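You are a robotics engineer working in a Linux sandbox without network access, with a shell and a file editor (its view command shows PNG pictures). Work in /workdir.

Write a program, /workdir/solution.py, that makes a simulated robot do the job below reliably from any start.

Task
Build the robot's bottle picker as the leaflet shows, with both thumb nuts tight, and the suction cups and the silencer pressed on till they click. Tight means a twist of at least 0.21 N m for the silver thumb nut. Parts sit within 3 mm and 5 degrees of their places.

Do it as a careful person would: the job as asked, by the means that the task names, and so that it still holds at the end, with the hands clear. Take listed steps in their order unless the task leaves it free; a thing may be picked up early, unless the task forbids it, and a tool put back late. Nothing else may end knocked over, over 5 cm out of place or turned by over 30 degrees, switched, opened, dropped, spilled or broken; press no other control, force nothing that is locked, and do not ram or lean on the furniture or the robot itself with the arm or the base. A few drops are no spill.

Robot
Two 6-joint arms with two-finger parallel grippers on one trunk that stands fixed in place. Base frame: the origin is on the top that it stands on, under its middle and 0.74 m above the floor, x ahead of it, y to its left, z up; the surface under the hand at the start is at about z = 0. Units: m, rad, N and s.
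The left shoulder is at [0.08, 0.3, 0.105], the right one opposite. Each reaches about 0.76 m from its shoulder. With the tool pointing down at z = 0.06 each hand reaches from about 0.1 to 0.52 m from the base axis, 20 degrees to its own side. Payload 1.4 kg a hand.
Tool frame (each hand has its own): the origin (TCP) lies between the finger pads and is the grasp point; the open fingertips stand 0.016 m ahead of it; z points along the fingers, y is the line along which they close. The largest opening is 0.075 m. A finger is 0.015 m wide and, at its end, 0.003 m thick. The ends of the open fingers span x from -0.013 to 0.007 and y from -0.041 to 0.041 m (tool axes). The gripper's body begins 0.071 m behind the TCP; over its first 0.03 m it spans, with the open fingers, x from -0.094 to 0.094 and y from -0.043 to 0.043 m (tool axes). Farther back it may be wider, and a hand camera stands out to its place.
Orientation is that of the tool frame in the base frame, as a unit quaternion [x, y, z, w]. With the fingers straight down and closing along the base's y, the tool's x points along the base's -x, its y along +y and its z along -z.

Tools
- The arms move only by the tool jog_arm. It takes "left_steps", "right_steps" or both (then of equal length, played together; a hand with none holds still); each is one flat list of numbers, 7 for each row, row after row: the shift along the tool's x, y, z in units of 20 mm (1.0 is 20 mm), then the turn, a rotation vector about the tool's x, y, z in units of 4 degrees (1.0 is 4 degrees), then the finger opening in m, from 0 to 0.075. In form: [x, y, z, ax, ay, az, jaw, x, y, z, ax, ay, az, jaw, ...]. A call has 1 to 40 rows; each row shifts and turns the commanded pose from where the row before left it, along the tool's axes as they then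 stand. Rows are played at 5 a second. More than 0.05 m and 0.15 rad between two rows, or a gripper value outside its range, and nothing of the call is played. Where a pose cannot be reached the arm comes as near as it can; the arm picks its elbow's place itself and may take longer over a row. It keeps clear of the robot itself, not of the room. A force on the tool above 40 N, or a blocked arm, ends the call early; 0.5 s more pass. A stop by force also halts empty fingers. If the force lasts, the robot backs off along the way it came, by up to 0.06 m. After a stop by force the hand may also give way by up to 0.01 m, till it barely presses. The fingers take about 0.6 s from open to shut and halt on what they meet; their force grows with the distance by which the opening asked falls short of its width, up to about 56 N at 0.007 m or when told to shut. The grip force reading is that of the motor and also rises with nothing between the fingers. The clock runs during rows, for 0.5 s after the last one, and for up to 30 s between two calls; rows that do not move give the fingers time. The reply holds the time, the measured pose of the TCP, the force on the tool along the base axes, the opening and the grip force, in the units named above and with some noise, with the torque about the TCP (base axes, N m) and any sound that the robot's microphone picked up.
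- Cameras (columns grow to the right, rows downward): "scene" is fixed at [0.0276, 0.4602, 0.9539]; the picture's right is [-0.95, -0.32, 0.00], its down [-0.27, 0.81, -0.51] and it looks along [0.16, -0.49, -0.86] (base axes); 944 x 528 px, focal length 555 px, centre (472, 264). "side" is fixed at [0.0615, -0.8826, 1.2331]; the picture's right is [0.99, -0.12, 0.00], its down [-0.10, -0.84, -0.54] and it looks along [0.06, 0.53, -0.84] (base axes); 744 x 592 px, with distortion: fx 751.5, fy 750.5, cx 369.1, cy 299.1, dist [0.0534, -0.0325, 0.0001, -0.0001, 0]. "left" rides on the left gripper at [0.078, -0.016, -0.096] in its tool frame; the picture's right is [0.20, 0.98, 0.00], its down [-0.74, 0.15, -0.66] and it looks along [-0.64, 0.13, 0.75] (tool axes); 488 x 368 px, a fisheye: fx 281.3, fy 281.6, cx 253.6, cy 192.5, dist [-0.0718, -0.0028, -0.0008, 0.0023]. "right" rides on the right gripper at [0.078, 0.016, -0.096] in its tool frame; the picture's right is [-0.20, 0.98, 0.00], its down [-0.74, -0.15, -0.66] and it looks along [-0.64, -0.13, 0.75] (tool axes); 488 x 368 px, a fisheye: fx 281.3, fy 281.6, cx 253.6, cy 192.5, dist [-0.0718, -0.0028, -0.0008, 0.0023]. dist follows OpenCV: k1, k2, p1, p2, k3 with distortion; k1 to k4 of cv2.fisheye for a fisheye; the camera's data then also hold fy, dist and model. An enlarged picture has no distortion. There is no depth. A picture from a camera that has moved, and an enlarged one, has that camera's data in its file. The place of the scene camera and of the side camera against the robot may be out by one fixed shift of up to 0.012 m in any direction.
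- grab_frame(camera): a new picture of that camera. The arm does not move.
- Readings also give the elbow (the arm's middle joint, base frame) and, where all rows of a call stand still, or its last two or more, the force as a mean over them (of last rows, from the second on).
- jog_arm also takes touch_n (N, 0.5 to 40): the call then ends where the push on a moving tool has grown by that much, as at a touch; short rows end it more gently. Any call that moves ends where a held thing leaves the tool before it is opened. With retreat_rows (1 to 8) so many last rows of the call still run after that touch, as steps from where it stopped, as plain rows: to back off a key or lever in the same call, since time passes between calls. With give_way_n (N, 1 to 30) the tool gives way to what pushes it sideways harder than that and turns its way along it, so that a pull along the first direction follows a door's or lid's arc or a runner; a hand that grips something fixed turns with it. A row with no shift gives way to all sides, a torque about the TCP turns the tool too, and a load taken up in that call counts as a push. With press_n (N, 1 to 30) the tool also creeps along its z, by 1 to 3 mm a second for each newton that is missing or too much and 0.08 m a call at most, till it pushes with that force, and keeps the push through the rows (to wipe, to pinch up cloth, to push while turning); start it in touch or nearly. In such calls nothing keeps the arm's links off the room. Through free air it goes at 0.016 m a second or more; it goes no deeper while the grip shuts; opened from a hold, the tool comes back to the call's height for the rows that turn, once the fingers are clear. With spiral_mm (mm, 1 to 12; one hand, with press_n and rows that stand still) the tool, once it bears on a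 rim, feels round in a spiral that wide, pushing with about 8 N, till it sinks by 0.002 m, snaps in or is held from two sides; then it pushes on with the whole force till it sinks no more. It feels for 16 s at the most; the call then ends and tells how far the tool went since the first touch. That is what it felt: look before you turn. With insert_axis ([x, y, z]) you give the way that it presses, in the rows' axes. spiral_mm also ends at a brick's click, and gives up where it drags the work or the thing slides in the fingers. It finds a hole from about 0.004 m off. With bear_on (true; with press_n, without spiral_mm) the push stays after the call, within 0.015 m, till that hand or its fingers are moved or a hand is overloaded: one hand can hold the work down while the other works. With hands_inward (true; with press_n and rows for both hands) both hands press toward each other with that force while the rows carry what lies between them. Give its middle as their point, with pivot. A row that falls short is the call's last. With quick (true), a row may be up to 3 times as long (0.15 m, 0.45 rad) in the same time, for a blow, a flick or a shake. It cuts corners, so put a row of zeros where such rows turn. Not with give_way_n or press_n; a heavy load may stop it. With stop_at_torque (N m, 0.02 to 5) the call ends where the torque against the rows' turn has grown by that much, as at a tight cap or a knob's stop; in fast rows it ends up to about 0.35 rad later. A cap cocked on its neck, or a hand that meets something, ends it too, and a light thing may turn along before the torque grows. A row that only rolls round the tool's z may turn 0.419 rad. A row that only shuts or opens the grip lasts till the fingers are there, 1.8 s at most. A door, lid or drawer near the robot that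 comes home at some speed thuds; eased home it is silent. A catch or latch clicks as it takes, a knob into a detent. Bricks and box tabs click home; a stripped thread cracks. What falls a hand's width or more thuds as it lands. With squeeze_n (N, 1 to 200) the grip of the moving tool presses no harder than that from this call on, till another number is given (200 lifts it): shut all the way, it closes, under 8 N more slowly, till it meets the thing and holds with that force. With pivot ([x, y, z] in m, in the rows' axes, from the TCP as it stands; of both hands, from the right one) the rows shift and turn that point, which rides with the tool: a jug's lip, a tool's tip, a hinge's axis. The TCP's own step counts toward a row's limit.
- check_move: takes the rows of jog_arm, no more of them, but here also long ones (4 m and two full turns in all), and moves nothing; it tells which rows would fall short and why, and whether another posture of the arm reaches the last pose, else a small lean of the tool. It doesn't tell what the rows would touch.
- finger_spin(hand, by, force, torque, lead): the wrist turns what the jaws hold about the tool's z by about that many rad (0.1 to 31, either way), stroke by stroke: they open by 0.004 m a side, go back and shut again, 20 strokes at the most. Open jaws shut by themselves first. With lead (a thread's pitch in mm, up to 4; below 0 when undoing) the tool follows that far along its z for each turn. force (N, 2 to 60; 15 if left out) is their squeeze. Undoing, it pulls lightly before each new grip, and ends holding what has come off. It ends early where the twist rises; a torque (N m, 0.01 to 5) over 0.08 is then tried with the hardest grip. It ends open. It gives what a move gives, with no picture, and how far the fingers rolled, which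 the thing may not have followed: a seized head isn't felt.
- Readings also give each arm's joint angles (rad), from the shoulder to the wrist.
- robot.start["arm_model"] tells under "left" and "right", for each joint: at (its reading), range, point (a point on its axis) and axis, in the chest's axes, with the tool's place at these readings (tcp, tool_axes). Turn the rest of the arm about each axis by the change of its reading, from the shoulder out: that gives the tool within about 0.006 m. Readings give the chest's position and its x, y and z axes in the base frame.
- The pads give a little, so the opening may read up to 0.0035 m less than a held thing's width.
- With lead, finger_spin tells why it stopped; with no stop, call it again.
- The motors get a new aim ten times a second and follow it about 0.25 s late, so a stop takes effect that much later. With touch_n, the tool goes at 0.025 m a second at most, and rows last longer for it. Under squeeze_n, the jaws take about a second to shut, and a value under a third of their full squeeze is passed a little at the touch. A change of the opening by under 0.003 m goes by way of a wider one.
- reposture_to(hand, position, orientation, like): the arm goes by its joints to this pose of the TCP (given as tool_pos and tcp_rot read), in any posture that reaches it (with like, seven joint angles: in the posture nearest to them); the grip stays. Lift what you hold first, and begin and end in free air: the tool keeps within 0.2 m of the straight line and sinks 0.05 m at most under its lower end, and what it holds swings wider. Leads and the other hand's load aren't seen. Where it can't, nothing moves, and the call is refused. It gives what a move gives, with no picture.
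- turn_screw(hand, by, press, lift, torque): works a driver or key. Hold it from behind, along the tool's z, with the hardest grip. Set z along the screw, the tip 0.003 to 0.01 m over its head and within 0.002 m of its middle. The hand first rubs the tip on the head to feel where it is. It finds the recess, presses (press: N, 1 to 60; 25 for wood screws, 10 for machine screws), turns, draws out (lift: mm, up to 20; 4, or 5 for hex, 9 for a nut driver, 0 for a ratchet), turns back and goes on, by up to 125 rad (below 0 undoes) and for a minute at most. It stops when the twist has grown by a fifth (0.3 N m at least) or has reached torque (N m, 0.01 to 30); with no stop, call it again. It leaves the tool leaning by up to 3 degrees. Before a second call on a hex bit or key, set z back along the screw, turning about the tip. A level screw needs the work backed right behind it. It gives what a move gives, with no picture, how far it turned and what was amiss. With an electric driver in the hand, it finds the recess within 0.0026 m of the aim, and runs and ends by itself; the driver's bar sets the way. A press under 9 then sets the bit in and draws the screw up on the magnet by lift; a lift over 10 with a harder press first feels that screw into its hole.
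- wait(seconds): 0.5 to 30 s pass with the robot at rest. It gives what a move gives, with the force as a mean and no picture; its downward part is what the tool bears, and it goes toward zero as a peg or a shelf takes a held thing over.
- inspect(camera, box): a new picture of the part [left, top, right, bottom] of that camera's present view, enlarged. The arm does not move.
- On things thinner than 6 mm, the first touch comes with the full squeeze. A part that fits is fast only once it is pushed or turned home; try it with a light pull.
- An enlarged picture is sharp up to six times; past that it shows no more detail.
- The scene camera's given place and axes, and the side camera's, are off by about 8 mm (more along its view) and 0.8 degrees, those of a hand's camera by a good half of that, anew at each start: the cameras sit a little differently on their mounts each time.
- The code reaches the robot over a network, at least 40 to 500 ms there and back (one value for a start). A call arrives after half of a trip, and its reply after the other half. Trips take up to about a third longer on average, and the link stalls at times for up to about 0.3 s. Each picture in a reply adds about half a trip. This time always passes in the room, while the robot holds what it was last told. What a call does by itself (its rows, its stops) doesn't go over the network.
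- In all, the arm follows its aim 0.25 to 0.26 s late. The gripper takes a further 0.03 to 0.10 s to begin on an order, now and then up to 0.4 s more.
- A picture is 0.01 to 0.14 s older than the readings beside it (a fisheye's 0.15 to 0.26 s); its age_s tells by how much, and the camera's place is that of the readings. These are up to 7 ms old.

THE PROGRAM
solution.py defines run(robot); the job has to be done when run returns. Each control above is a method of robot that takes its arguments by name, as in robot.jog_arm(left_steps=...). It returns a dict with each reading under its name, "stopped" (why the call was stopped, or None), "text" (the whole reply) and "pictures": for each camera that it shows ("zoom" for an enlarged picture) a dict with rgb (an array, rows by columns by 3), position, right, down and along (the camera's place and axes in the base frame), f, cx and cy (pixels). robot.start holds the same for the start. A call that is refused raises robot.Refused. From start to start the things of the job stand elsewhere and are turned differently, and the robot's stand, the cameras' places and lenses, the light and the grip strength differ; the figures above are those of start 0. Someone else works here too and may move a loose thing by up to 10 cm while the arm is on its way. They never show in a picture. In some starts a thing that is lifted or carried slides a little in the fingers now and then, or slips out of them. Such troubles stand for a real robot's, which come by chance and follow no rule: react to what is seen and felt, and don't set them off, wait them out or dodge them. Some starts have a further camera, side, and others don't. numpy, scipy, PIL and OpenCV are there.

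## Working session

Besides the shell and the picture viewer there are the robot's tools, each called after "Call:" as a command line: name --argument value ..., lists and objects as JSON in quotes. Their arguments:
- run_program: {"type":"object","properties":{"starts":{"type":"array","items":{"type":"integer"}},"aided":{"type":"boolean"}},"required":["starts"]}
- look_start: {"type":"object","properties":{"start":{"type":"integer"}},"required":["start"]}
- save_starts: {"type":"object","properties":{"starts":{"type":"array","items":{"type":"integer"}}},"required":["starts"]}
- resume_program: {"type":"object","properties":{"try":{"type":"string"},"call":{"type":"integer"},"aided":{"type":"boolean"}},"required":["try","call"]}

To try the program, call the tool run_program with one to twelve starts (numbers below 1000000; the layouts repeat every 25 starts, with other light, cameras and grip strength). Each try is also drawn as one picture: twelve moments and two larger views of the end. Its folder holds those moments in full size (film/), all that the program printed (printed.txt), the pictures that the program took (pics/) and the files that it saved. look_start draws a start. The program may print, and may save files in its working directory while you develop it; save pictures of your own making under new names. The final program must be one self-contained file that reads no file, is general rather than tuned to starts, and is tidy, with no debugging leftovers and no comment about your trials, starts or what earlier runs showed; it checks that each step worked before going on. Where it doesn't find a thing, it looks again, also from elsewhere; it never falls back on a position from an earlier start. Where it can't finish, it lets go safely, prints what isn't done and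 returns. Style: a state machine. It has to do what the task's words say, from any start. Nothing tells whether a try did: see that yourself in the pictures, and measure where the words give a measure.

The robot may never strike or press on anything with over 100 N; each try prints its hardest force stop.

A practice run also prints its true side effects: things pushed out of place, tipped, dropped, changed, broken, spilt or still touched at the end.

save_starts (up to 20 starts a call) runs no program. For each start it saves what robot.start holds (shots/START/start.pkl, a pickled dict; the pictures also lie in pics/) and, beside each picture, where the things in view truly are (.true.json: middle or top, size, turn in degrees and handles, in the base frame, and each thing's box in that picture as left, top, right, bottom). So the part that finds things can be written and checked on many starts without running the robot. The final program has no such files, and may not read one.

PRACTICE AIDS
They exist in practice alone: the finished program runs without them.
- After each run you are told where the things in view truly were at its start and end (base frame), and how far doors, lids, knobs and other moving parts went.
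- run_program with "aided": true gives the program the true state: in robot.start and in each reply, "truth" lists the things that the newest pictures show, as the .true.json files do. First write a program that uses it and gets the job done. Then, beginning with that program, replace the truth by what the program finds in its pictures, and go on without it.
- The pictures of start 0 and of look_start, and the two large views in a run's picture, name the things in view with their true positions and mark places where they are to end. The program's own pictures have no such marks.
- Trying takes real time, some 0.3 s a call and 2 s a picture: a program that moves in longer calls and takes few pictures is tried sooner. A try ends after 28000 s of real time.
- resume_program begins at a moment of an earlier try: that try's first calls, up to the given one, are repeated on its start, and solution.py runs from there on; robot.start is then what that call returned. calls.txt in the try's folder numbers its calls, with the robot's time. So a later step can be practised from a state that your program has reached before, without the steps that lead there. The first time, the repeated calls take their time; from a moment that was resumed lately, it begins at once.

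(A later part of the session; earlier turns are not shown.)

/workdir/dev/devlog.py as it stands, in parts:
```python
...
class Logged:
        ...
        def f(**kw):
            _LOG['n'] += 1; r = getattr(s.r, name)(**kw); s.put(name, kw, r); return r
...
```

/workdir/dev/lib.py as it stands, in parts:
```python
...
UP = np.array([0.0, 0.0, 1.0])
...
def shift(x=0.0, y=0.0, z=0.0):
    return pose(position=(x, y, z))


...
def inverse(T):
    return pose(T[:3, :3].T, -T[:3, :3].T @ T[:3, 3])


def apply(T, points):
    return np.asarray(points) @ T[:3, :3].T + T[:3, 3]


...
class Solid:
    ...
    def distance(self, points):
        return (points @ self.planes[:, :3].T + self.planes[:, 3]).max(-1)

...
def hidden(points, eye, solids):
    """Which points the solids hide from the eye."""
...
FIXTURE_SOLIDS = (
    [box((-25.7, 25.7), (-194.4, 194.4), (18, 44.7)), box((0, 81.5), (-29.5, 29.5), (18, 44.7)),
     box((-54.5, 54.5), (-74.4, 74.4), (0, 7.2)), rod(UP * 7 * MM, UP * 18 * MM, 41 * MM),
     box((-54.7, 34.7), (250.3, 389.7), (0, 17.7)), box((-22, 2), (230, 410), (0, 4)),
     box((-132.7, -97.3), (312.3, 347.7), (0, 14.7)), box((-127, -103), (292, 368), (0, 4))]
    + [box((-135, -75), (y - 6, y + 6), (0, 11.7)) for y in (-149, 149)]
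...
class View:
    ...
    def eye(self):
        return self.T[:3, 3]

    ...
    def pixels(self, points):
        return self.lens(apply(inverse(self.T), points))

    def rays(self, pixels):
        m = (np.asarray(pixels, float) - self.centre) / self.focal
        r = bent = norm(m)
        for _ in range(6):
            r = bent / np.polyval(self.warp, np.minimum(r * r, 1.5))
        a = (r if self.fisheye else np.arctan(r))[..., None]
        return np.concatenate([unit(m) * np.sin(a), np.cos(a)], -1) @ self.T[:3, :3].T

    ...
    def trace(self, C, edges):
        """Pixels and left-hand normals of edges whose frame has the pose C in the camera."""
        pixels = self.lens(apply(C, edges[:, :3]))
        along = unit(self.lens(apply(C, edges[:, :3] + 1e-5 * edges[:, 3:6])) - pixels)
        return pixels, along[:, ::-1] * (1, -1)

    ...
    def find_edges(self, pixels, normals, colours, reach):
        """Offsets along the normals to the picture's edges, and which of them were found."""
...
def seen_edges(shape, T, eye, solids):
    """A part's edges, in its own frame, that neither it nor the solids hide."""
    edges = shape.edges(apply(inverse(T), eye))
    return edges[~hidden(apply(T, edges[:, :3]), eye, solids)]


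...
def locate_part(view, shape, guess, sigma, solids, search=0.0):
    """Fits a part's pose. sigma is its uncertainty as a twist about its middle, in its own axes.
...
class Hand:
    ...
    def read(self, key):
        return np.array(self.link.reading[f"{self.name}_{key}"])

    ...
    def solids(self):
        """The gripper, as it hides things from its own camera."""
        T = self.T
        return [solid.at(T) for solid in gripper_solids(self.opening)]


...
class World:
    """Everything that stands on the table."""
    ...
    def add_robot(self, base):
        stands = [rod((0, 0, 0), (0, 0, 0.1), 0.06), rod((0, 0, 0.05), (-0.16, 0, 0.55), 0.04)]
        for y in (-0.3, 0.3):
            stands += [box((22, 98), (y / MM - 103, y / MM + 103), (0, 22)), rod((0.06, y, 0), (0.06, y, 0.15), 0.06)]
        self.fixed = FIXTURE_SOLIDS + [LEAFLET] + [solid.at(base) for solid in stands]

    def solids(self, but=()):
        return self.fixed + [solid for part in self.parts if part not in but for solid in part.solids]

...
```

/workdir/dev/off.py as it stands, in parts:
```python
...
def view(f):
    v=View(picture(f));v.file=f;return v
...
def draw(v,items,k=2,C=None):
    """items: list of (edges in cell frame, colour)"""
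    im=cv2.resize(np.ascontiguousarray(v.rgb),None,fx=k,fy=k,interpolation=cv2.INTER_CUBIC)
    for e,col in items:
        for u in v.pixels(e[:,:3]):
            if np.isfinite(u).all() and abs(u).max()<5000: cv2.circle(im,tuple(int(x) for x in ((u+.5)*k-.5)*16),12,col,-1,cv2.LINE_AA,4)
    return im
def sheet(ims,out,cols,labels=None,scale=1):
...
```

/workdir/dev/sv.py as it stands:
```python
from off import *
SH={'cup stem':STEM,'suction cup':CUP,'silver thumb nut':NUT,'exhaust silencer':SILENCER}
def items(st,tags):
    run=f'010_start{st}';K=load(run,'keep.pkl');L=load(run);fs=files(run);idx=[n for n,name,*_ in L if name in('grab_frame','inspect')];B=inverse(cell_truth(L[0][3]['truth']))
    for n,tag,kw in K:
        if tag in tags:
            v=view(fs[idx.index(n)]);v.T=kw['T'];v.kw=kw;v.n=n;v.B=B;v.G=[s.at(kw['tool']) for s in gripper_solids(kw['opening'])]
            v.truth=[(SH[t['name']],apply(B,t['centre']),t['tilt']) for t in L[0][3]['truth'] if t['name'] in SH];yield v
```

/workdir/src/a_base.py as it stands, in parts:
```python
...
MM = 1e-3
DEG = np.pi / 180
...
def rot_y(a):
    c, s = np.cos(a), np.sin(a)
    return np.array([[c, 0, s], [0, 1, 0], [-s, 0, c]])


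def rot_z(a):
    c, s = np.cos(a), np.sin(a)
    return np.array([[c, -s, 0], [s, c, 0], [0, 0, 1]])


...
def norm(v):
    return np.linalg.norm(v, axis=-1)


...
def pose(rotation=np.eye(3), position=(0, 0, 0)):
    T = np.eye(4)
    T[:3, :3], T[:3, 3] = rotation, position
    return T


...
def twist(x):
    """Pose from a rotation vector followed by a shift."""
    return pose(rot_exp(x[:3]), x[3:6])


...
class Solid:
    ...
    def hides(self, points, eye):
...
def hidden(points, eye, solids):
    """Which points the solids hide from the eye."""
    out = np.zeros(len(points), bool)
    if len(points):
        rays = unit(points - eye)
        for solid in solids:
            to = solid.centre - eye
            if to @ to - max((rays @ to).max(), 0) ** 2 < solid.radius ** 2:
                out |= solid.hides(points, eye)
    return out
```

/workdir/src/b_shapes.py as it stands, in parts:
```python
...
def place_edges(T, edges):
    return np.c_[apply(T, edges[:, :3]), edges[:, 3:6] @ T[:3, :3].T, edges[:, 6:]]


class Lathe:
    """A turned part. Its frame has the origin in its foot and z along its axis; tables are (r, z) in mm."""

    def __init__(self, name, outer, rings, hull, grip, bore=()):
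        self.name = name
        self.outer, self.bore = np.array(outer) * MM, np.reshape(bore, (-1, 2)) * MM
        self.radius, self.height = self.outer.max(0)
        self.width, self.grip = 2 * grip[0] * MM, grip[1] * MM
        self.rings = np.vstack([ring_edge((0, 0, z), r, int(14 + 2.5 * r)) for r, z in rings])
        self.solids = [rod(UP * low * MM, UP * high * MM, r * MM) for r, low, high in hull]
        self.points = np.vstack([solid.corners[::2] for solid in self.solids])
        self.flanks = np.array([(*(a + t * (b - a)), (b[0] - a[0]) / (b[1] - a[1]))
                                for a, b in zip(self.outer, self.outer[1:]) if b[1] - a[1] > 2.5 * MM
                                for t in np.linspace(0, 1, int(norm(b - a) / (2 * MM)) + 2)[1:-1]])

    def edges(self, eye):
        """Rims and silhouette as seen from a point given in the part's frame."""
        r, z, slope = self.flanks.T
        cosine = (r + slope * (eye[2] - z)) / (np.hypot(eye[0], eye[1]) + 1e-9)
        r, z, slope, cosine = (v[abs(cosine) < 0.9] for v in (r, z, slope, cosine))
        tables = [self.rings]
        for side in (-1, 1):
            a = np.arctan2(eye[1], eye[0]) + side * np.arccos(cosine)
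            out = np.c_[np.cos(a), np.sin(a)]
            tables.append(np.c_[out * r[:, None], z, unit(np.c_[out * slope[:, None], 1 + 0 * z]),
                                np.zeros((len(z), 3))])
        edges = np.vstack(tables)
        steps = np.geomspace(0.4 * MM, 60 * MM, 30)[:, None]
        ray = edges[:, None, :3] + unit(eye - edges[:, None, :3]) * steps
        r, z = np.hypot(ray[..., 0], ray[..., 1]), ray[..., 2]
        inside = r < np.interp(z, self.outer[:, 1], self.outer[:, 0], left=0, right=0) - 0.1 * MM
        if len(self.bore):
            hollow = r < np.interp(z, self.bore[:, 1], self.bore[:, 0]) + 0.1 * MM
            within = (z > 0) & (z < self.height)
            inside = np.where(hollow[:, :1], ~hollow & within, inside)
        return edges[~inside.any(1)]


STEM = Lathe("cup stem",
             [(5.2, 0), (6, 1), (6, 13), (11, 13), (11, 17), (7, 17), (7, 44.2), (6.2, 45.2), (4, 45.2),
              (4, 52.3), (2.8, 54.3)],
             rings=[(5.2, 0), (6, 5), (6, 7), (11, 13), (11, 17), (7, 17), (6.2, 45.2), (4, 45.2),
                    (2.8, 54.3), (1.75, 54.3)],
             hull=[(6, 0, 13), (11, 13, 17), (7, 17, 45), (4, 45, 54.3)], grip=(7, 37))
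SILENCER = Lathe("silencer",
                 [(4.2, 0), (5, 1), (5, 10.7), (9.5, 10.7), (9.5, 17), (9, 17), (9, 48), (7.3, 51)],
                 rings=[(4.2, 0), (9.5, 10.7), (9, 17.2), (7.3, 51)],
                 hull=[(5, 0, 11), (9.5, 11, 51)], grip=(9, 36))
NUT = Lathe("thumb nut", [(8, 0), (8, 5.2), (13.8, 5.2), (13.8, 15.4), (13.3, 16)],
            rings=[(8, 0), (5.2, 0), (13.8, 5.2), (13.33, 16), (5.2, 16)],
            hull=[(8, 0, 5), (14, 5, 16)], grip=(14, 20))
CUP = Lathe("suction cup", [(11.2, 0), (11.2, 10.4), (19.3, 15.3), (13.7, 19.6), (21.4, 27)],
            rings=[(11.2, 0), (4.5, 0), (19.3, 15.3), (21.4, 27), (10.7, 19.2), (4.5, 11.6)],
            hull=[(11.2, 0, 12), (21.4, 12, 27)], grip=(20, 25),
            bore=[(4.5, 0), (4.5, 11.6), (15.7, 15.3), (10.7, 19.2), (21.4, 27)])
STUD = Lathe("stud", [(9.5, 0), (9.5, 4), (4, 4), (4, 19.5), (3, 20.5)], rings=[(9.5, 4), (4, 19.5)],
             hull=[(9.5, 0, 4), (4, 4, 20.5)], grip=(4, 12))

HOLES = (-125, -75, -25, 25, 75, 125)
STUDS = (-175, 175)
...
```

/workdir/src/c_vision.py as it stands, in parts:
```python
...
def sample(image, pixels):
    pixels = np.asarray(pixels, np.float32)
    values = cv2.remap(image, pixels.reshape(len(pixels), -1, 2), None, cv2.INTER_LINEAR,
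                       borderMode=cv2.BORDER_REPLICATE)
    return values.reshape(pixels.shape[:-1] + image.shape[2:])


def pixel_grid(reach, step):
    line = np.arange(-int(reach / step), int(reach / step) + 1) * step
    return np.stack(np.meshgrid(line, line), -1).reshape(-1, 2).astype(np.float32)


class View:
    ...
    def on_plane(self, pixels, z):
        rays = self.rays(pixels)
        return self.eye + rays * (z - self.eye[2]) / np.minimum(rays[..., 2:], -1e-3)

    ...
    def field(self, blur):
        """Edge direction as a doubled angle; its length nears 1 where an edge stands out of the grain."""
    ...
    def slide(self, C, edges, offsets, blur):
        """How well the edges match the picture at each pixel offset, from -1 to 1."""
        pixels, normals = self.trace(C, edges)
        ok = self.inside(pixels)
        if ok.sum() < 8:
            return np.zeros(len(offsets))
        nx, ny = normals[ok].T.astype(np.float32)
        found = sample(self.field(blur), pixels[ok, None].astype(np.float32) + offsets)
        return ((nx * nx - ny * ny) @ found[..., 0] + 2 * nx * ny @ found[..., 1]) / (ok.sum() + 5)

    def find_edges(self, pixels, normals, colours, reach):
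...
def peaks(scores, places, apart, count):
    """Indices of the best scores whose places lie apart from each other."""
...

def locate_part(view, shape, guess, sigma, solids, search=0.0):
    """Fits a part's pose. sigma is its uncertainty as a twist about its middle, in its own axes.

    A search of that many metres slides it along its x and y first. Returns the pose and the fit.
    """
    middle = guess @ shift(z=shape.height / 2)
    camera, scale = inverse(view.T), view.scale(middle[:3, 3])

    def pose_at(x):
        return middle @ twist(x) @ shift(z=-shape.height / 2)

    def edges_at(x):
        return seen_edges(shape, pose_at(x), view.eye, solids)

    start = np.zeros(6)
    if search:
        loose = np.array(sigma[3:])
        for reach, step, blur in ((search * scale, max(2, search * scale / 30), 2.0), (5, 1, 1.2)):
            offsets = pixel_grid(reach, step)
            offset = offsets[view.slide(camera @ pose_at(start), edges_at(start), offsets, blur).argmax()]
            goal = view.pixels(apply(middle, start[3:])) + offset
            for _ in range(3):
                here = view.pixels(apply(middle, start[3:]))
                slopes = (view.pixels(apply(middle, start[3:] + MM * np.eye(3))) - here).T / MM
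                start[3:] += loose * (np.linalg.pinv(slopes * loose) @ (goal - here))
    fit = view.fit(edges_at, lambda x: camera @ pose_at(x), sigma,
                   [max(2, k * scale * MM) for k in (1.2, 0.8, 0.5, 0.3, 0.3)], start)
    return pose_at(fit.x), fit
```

View /workdir/pics/m1.png

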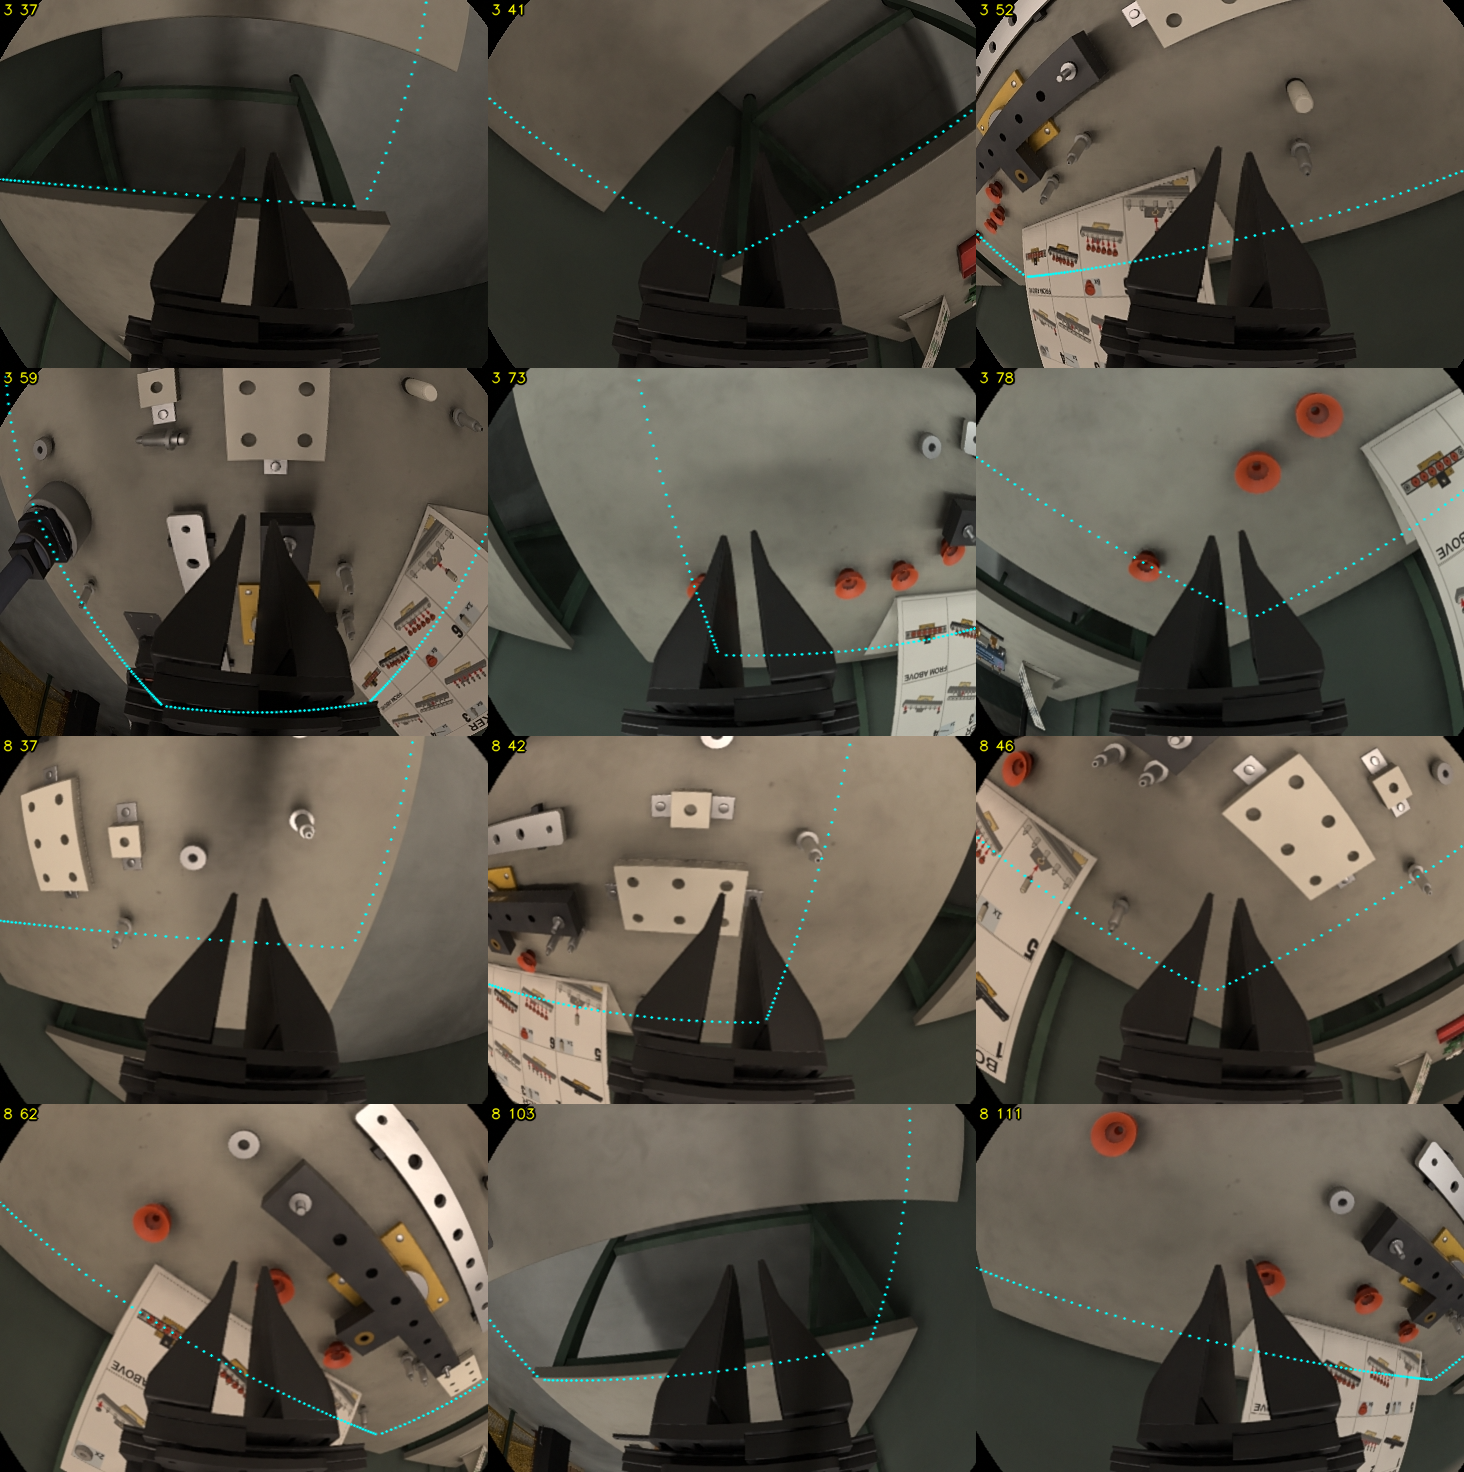

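```bash
cd /workdir
cat > dev/t11.py <<'EOF'
# refine ring radii/heights per shape from hover + candidate zooms: z error against distance, and per-ring support
from sv import *
import collections
Z=collections.defaultdict(list);R=collections.defaultdict(list)
S={s.name:s for s in SH.values()}
for st in (6,3,9,8,10):
    for v in items(st,['hover','cand']):
        if 'P' in v.kw: sh,g=S[v.kw['shape']],v.kw['P']
        elif v.kw['t']['tilt']<3: sh=SH[v.kw['t']['name']];g=shift(*v.kw['c'][:2])
        else: continue
        so=v.G+FIXTURE_SOLIDS
        P,fit=locate_part(v,sh,g,(.01,.01,1e-4,.02,.02,.004),so,.02)
        P,fit=locate_part(v,sh,P,(.01,.01,1e-4,.02,.02,.004),so)
        if fit.support<.5: print('bad',st,v.n,sh.name,fit.count,fit.support);continue
        if 'P' in v.kw: Z[sh.name].append(P[2,3]/v.eye[2])
        e=seen_edges(sh,P,v.eye,so);px,nm=v.trace(inverse(v.T)@P,e);o,f=v.find_edges(px,nm,e[:,6:],4)
        r=np.hypot(e[:,0],e[:,1]);out=np.c_[e[:,:2]/r[:,None],0*r]
        dr=((v.pixels(apply(P,e[:,:3]+out*1e-4))-px)*nm).sum(1)*10;dz=((v.pixels(apply(P,e[:,:3]+UP*1e-4))-px)*nm).sum(1)*10
        for k in range(len(e)):R[sh.name,round(r[k]*1e3,1),round(e[k,2]*1e3,1) if abs(e[k,5])<.01 else 'flank'].append((o[k],f[k],dr[k],dz[k]))
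for k,z in Z.items():print(k,len(z),'%.4f %.4f'%(np.median(z),np.std(z)))
for k in sorted(R,key=str):
    a=np.array(R[k]);b=a[a[:,1]>0]
    if len(a)<60:continue
    x=least_squares(lambda x:np.r_[b[:,2:]@x-b[:,0],x],[0,0],loss='cauchy',f_scale=.5).x
    print(k,len(a),'found %.2f agree %.2f'%(a[:,1].mean(),((abs(a[:,0])<.8)*a[:,1]).mean()),x)
EOF
python3 dev/t11.py
```

```text
bad 10 47 cup stem 82 0.38317757009345793
suction cup 28 -0.0105 0.0036
silencer 5 -0.0022 0.0047
cup stem 26 0.0056 0.0035
thumb nut 12 -0.0022 0.0056
('cup stem', np.float64(1.7), np.float64(54.3)) 406 found 1.00 agree 1.00 [-0.02  0.01]
('cup stem', np.float64(1.8), np.float64(54.3)) 638 found 1.00 agree 1.00 [-0.02  0.01]
('cup stem', np.float64(11.0), 'flank') 228 found 1.00 agree 0.84 [-0.04  0.  ]
('cup stem', np.float64(11.0), np.float64(13.0)) 1185 found 0.97 agree 0.75 [-0.05 -0.15]
('cup stem', np.float64(11.0), np.float64(17.0)) 1795 found 0.98 agree 0.92 [0.01 0.02]
('cup stem', np.float64(2.8), np.float64(54.3)) 1218 found 0.99 agree 0.68 [-0.02 -0.04]
('cup stem', np.float64(4.0), 'flank') 350 found 1.00 agree 0.88 [-0. -0.]
('cup stem', np.float64(4.0), np.float64(45.2)) 789 found 1.00 agree 0.78 [-0.02 -0.02]
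('cup stem', np.float64(5.2), np.float64(0.0)) 141 found 0.99 agree 0.73 [0.17 0.25]
('cup stem', np.float64(6.0), 'flank') 75 found 0.99 agree 0.36 [-0.04  0.  ]
('cup stem', np.float64(6.0), np.float64(5.0)) 293 found 1.00 agree 0.72 [0.02 0.03]
('cup stem', np.float64(6.0), np.float64(7.0)) 187 found 1.00 agree 0.82 [-0.11 -0.15]
('cup stem', np.float64(6.2), np.float64(45.2)) 1329 found 0.99 agree 0.79 [-0.01  0.02]
('cup stem', np.float64(7.0), 'flank') 1514 found 0.95 agree 0.87 [ 0. -0.]
('cup stem', np.float64(7.0), np.float64(17.0)) 945 found 1.00 agree 0.88 [0.01 0.04]
('silencer', np.float64(7.3), np.float64(51.0)) 372 found 0.98 agree 0.86 [-0.01  0.01]
('silencer', np.float64(9.0), 'flank') 355 found 1.00 agree 0.90 [0.02 0.  ]
('silencer', np.float64(9.0), np.float64(17.2)) 226 found 1.00 agree 0.94 [ 0.05 -0.04]
('silencer', np.float64(9.5), 'flank') 72 found 1.00 agree 0.69 [-0.09  0.  ]
('silencer', np.float64(9.5), np.float64(10.7)) 233 found 1.00 agree 0.57 [-0.11  0.27]
('suction cup', np.float64(10.7), np.float64(19.2)) 2371 found 1.00 agree 0.95 [-0.02  0.09]
('suction cup', np.float64(11.2), np.float64(0.0)) 656 found 0.97 agree 0.62 [-0.05 -0.1 ]
('suction cup', np.float64(19.3), np.float64(15.3)) 1677 found 0.99 agree 0.85 [ 0.05 -0.07]
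('suction cup', np.float64(21.4), np.float64(27.0)) 3917 found 1.00 agree 1.00 [-0.01 -0.01]
('suction cup', np.float64(4.5), np.float64(0.0)) 291 found 0.99 agree 0.87 [0.02 0.03]
('suction cup', np.float64(4.5), np.float64(11.6)) 1310 found 0.99 agree 0.97 [-0.06  0.06]
('thumb nut', np.float64(13.3), np.float64(16.0)) 918 found 0.97 agree 0.82 [ 0.   -0.02]
('thumb nut', np.float64(13.8), 'flank') 193 found 0.99 agree 0.11 [0.28 0.  ]
('thumb nut', np.float64(13.8), np.float64(5.2)) 453 found 0.98 agree 0.60 [0.14 0.51]
('thumb nut', np.float64(5.2), np.float64(16.0)) 540 found 0.96 agree 0.84 [ 0.01 -0.02]
```

```bash
cd /workdir && python3 - <<'EOF'
s=open('src/b_shapes.py').read()
i=s.index('STEM = Lathe');j=s.index('HOLES = (')
s=s[:i]+'''STEM = Lathe("cup stem",
             [(5.4, 0), (6, 1), (6, 13), (11, 13), (11, 17), (7, 17), (7, 44.2), (6.2, 45.2), (4, 45.2),
              (4, 52.3), (2.8, 54.3)],
             rings=[(5.4, 0), (6, 5), (6, 7), (11, 13), (11, 17), (7, 17), (6.2, 45.2), (4, 45.2),
                    (2.8, 54.3), (1.75, 54.3)],
             hull=[(6, 0, 13), (11, 13, 17), (7, 17, 45), (4, 45, 54.3)], grip=(7, 37), tilts=(98, 68))
SILENCER = Lathe("silencer",
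                 [(4.2, 0), (5, 1), (5, 11), (9.3, 11), (9.3, 17.2), (8.9, 17.2), (8.9, 48), (7.25, 50.8)],
                 rings=[(4.2, 0), (9.3, 11.2), (8.9, 17.3), (7.25, 50.8)],
                 hull=[(5, 0, 11), (9.3, 11, 50.8)], grip=(9, 36), tilts=(90, 180))
NUT = Lathe("thumb nut", [(8, 0), (8, 5.6), (13.9, 5.6), (13.9, 15.4), (13.2, 16)],
            rings=[(8, 0), (5.15, 0), (13.8, 5.7), (13.2, 16), (5.15, 16)],
            hull=[(8, 0, 5.6), (14, 5.6, 16)], grip=(14, 20), tilts=(42, 90, 180))
CUP = Lathe("suction cup", [(11, 0), (11, 10.3), (19.1, 15.1), (13.5, 19.4), (21.15, 26.7)],
            rings=[(11, 0), (4.4, 0), (19.1, 15.1), (21.15, 26.7), (10.55, 19.1), (4.4, 11.5)],
            hull=[(11, 0, 12), (21, 12, 26.7)], grip=(20, 25), tilts=(62, 84, 180),
            bore=[(4.4, 0), (4.4, 11.5), (15.5, 15.1), (10.55, 19.1), (21.15, 26.7)])
STUD = Lathe("stud", [(9.5, 0), (9.5, 4), (4, 4), (4, 19.5), (3, 20.5)], rings=[(9.5, 4), (4, 19.5)],
             hull=[(9.5, 0, 4), (4, 4, 20.5)], grip=(4, 12), tilts=())

'''+s[j:]
s=s.replace("hull, grip, bore=()):\n        self.name = name","hull, grip, tilts, bore=()):\n        self.name, self.tilts = name, np.array(tilts) * DEG")
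s=s.replace('''    def edges(self, eye):
        """Rims''','''    def resting(self, rotation):
        """The height of its middle when it lies on the table, turned by a rotation."""
        r, z = self.outer.T
        return (r * np.hypot(*rotation[:2, 2]) - (z - self.height / 2) * rotation[2, 2]).max()

    def edges(self, eye):
        """Rims''')
s=s.replace("steps = np.geomspace(0.4 * MM, 60 * MM, 30)[:, None]","steps = np.linspace(0.6, 7.2, 30)[:, None] ** 2 * MM")
open('src/b_shapes.py','w').write(s)
s=open('src/c_vision.py').read()
s+='''

def match(view, shape, T, solids):
    """How well a part at a pose explains the picture: near 1 if it is there, near 0 on the bare table."""
    blur = round(float(np.clip(view.scale(T[:3, 3]) * 0.35 * MM, 0.7, 1.6)), 1)
    return view.slide(inverse(view.T) @ T, seen_edges(shape, T, view.eye, solids), pixel_grid(0, 1), blur)[0]


def identify(view, shapes, point, solids, reach=0.022):
    """Which of the shapes lies or stands near a point, and how. Returns match, shape and pose."""
    pixel, camera, scale = view.pixels(point), inverse(view.T), view.scale(point)
    blur = max(1, round(scale * 0.8 * MM))
    offsets, best = pixel_grid(reach * scale, 1.2 * blur), (0.0, None, None)
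    standing = [(shape, np.eye(3)) for shape in shapes]
    fallen = [(shape, rot_z(yaw) @ rot_y(tilt)) for shape in shapes for tilt in shape.tilts
              for yaw in np.arange(0, 360 if tilt < 3 else 1, 8 if shape.height > 0.04 else 15) * DEG]
    for postures, tries in ((standing, 3), (fallen, 8)):
        trials = []
        for shape, rotation in postures:
            height, foot = shape.resting(rotation), shift(z=-shape.height / 2)
            T = pose(rotation, view.on_plane(pixel, height)) @ foot
            edges = seen_edges(shape, T, view.eye, [])[::2]
            scores = view.slide(camera @ T, edges, offsets, blur) * len(edges) ** 0.3
            trials.append((scores.max(), shape,
                           pose(rotation, view.on_plane(pixel + offsets[scores.argmax()], height)) @ foot))
        for _, shape, T in sorted(trials, key=lambda trial: -trial[0])[:tries]:
            T = refine(view, shape, T, solids)
            score = match(view, shape, T, solids)
            if score > best[0] + (0.06 if postures is fallen and best[2] is not None and best[2][2, 2] > 0.97 else 0):
                best = (score, shape, T)
        if best[0] > 0.68:
            break
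    return best


def refine(view, shape, T, solids, search=0.0):
    """The pose of a part on the table, from a guess."""
    if T[2, 2] > 0.97:
        return locate_part(view, shape, shift(*T[:3, 3]), (0.02, 0.02, 1e-4, 0.02, 0.02, 0.002), solids, search)[0]
    for reach in (search, 0.0):
        T = locate_part(view, shape, T, (0.12, 0.12, 0.12, 0.02, 0.02, 0.003), solids, reach, np.eye(3))[0]
    return T
'''
s=s.replace('''def locate_part(view, shape, guess, sigma, solids, search=0.0):
    """Fits a part's pose. sigma is its uncertainty as a twist about its middle, in its own axes.

    A search of that many metres slides it along its x and y first. Returns the pose and the fit.
    """
    middle = guess @ shift(z=shape.height / 2)
    camera, scale = inverse(view.T), view.scale(middle[:3, 3])

    def pose_at(x):
        return middle @ twist(x) @ shift(z=-shape.height / 2)
''','''def locate_part(view, shape, guess, sigma, solids, search=0.0, axes=np.eye(3)):
    """Fits a part's pose. sigma is its uncertainty as a twist about its middle, along the given axes.

    With a search it is first slid over the picture by up to that many metres. Returns the pose and the fit.
    """
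    middle = pose(axes, apply(guess, UP * shape.height / 2))
    camera, scale, body = inverse(view.T), view.scale(middle[:3, 3]), inverse(middle) @ guess

    def pose_at(x):
        return middle @ twist(x) @ body
''').replace("reach, np.eye(3))[0]","reach)[0]")
open('src/c_vision.py','w').write(s)
s=open('src/a_base.py').read()
s=s.replace('''            if to @ to - max((rays @ to).max(), 0) ** 2 < solid.radius ** 2:
                out |= solid.hides(points, eye)''','''            near = to @ to - np.maximum(rays @ to, 0) ** 2 < solid.radius ** 2
            if near.any():
                out[near] |= solid.hides(points[near], eye)''')
open('src/a_base.py','w').write(s)
EOF
python3 dev/build.py lib; cat > dev/t12.py <<'EOF'
from sv import *
ims=[];lab=[];good=[];t0=time.time();N=0
for st in (6,3,9,8,10):
    for v in items(st,['cand']):
        t=v.kw['t'];c=v.kw['c'];N+=1
        sc,sh,T=identify(v,[CUP] if 'suction' in t['name'] else [STEM,NUT,SILENCER],c+np.r_[np.random.randn(2)*.005,0],v.G+World().solids())
        e=(apply(T,UP*sh.height/2)-c)*1e3;tilt=np.degrees(np.arccos(T[2,2]))
        if sh is not SH[t['name']] or abs(tilt-t['tilt'])>8 or sc<.6 or t['tilt']>5 or norm(e)>12:
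            print(st,v.n,t['name'],t['tilt'],'->',sh.name,'%.2f tilt %d'%(sc,tilt),e.round(0),'d %.2f'%norm(c-v.eye))
            ims.append(draw(v,[(place_edges(T,seen_edges(sh,T,v.eye,[])),(0,255,0))],1));lab.append(f'{st} {v.n} {sc:.2f}')
        else: good.append((sh.name[-4:],round(sc,2)))
print(N,(time.time()-t0)/N,{k:np.percentile([s for n,s in good if n==k],[0,25,50,100]) for k in {n for n,_ in good}})
sheet(ims[:24],'pics/m1.png',6,lab,.5)
EOF
python3 dev/t12.py
```

```text
3 50 cup stem 64 -> thumb nut 0.65 tilt 46 [-16. -25.  -3.] d 0.36
3 57 cup stem 64 -> cup stem 0.63 tilt 64 [-1.  1. -1.] d 0.30
3 60 cup stem 98 -> cup stem 0.65 tilt 98 [-0.  0.  1.] d 0.28
3 64 cup stem 64 -> thumb nut 0.49 tilt 82 [ 0. -6.  4.] d 0.26
3 65 cup stem 98 -> cup stem 0.64 tilt 98 [-0.  0.  1.] d 0.29
3 97 cup stem 98 -> thumb nut 0.70 tilt 43 [-10.  -3.  -3.] d 0.34
9 63 cup stem 98 -> cup stem 0.58 tilt 98 [0. 1. 0.] d 0.28
8 43 cup stem 0 -> thumb nut 0.55 tilt 100 [-15.  11. -13.] d 0.41
8 44 cup stem 0 -> thumb nut 0.81 tilt 42 [  6. -29. -16.] d 0.38
8 47 cup stem 0 -> thumb nut 0.19 tilt 42 [ -2.   0. -16.] d 0.34
10 47 cup stem 0 -> thumb nut 0.53 tilt 84 [ 11. -26. -24.] d 0.34
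10 57 cup stem 98 -> thumb nut 0.54 tilt 43 [ -2. -26.   5.] d 0.38
10 63 cup stem 98 -> cup stem 0.61 tilt 98 [ 1.  1. -1.] d 0.28
90 0.20873248842027453 {' nut': array([0.67, 0.74, 0.82, 0.86]), 'stem': array([0.63, 0.68, 0.72, 0.96]), ' cup': array([0.81, 0.9 , 0.91, 0.94]), 'ncer': array([0.63, 0.8 , 0.81, 0.87])}
```

View /workdir/pics/m1.png

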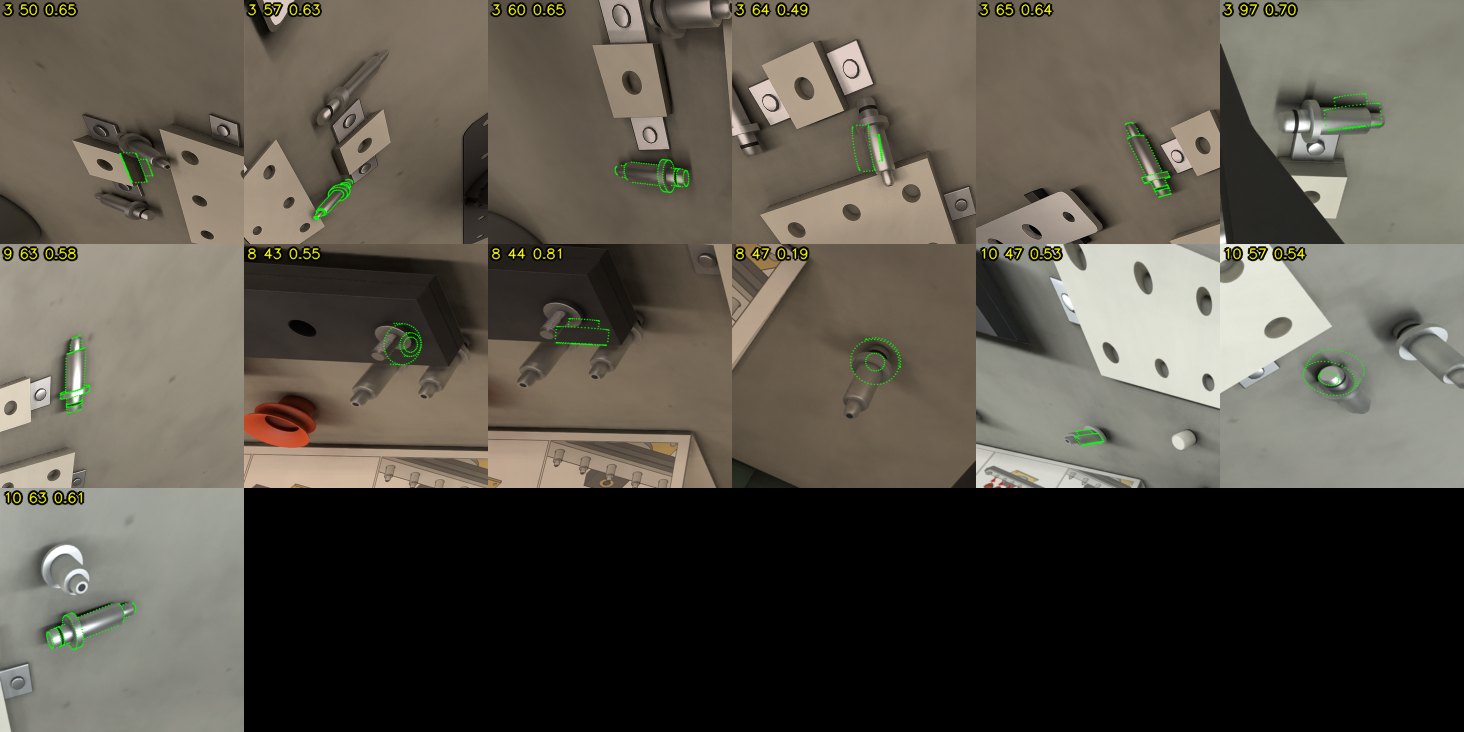

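```bash
cd /workdir && python3 - <<'EOF'
s=open('src/c_vision.py').read()
s=s.replace('''        nx, ny = normals[ok].T.astype(np.float32)
        found = sample(self.field(blur), pixels[ok, None].astype(np.float32) + offsets)
        return ((nx * nx - ny * ny) @ found[..., 0] + 2 * nx * ny @ found[..., 1]) / (ok.sum() + 5)
''','''        rarity = ((normals[ok] @ normals[ok].T) ** 16).sum(1) ** -0.8
        nx, ny = (normals[ok].T * np.sqrt(rarity / rarity.mean())).astype(np.float32)
        found = sample(self.field(blur), pixels[ok, None].astype(np.float32) + offsets)
        return ((nx * nx - ny * ny) @ found[..., 0] + 2 * nx * ny @ found[..., 1]) / (ok.sum() + 5)
''').replace('''"""How well the edges match the picture at each pixel offset, from -1 to 1."""''','''"""How well the edges match the picture at each pixel offset, from -1 to 1; all directions count alike."""''')
i=s.index('def identify');j=s.index('def refine')
s=s[:i]+'''def identify(view, shapes, point, solids, reach=0.028):
    """Which of the shapes stands or lies near a point, and how. Returns match, shape and pose."""
    pixel, camera, scale = view.pixels(point), inverse(view.T), view.scale(point)
    blur = max(1, round(scale * 0.7 * MM))
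    offsets, merit, best = pixel_grid(reach * scale, 1.2 * blur), 0.0, (0.0, None, None)
    for standing in (True, False):
        for shape in shapes:
            trials, foot = [], shift(z=-shape.height / 2)
            for tilt in [0] if standing else shape.tilts:
                for yaw in np.arange(0, 360 if 0 < tilt < 3 else 1, 6 if shape.height > 0.04 else 15) * DEG:
                    rotation = rot_z(yaw) @ rot_y(tilt)
                    height = shape.resting(rotation)
                    T = pose(rotation, view.on_plane(pixel, height)) @ foot
                    scores = view.slide(camera @ T, seen_edges(shape, T, view.eye, [])[::2], offsets, blur)
                    trials += [(scores[k], pose(rotation, view.on_plane(pixel + offsets[k], height)) @ foot)
                               for k in peaks(scores, offsets, 4 * blur, 3 if standing else 1)]
            for _, T in sorted(trials, key=lambda trial: -trial[0])[:5]:
                T = refine(view, shape, T, solids)
                score, middle = match(view, shape, T, solids), apply(T, UP * shape.height / 2)
                evidence = (score - (0.25 if standing else 0.3)) * len(seen_edges(shape, T, view.eye, solids)) ** 0.5
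                if evidence > merit and all(solid.distance(middle) > 0 for solid in solids):
                    merit, best = evidence, (score, shape, T)
        if best[0] > 0.65:
            break
    return best


'''+s[j:]
open('src/c_vision.py','w').write(s)
EOF
python3 dev/build.py lib; sed -i 's/^        e=(apply/        if sh is None: print(st,v.n,"none",v.scale(c),v.size);continue\n        e=(apply/; s/sc<.6 /sc<.55 /' dev/t12.py; python3 dev/t12.py
```

```text
3 50 cup stem 64 -> cup stem 0.54 tilt 64 [-0. -0.  1.] d 0.36
3 57 cup stem 64 -> cup stem 0.61 tilt 64 [-1.  1. -1.] d 0.30
3 60 cup stem 98 -> cup stem 0.64 tilt 98 [-0.  0.  1.] d 0.28
3 64 cup stem 64 -> cup stem 0.55 tilt 64 [ 0. -0.  1.] d 0.26
3 65 cup stem 98 -> cup stem 0.59 tilt 98 [-0.  1.  1.] d 0.29
3 97 cup stem 98 -> cup stem 0.58 tilt 98 [-1.  1.  0.] d 0.34
9 63 cup stem 98 -> cup stem 0.53 tilt 98 [0. 1. 0.] d 0.28
8 47 none 3740.1751657204873 [488 488]
10 47 cup stem 0 -> cup stem 0.54 tilt 0 [ 1. -0.  1.] d 0.34
10 57 cup stem 98 -> thumb nut 0.55 tilt 43 [  1. -19.  -1.] d 0.38
10 63 cup stem 98 -> cup stem 0.59 tilt 98 [ 1.  1. -1.] d 0.28
90 0.3206766605377197 {' nut': array([0.67, 0.74, 0.8 , 0.88]), ' cup': array([0.78, 0.89, 0.91, 0.94]), 'stem': array([0.56, 0.66, 0.71, 0.96]), 'ncer': array([0.82, 0.84, 0.85, 0.87])}
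```

```bash
cd /workdir && cat > dev/t13.py <<'EOF'
from sv import *
v=[v for v in items(8,['cand']) if v.n==47][0];c=v.kw['c'];print(c,v.pixels(c),v.eye)
so=World().solids();T=refine(v,STEM,shift(*c[:2]),[],.02);print(T[:3,3],match(v,STEM,T,[]),[k for k,s in enumerate(v.G+so) if s.hides(c[None],v.eye)[0]],len(v.G+so))
# where is the leaflet?
ims=[]
for st,n in((8,46),(8,62),(3,52),(3,78),(3,73),(3,59)):
    v=[v for v in items(st,['survey']) if v.n==n][0];w=World();w.add_robot(v.B)
    g=np.stack(np.meshgrid(np.arange(0,488,2),np.arange(0,368,2)),-1).reshape(-1,2)
    m=hidden(v.eye+v.rays(g),v.eye,v.G+w.solids()).reshape(184,244).astype(np.uint8);m=cv2.resize(m,(488,368),interpolation=0)
    im=v.rgb.copy();im[cv2.dilate(m,None)>m]=(0,255,255);ims.append(im)
sheet(ims,'pics/m1.png',3)
EOF
python3 dev/t13.py
```

```text
[0.21 0.24 0.03] [267.31 271.89] [-0.04  0.19  0.25]
[0.21 0.25 0.  ] 0.7524969427435247 [21] 23
```

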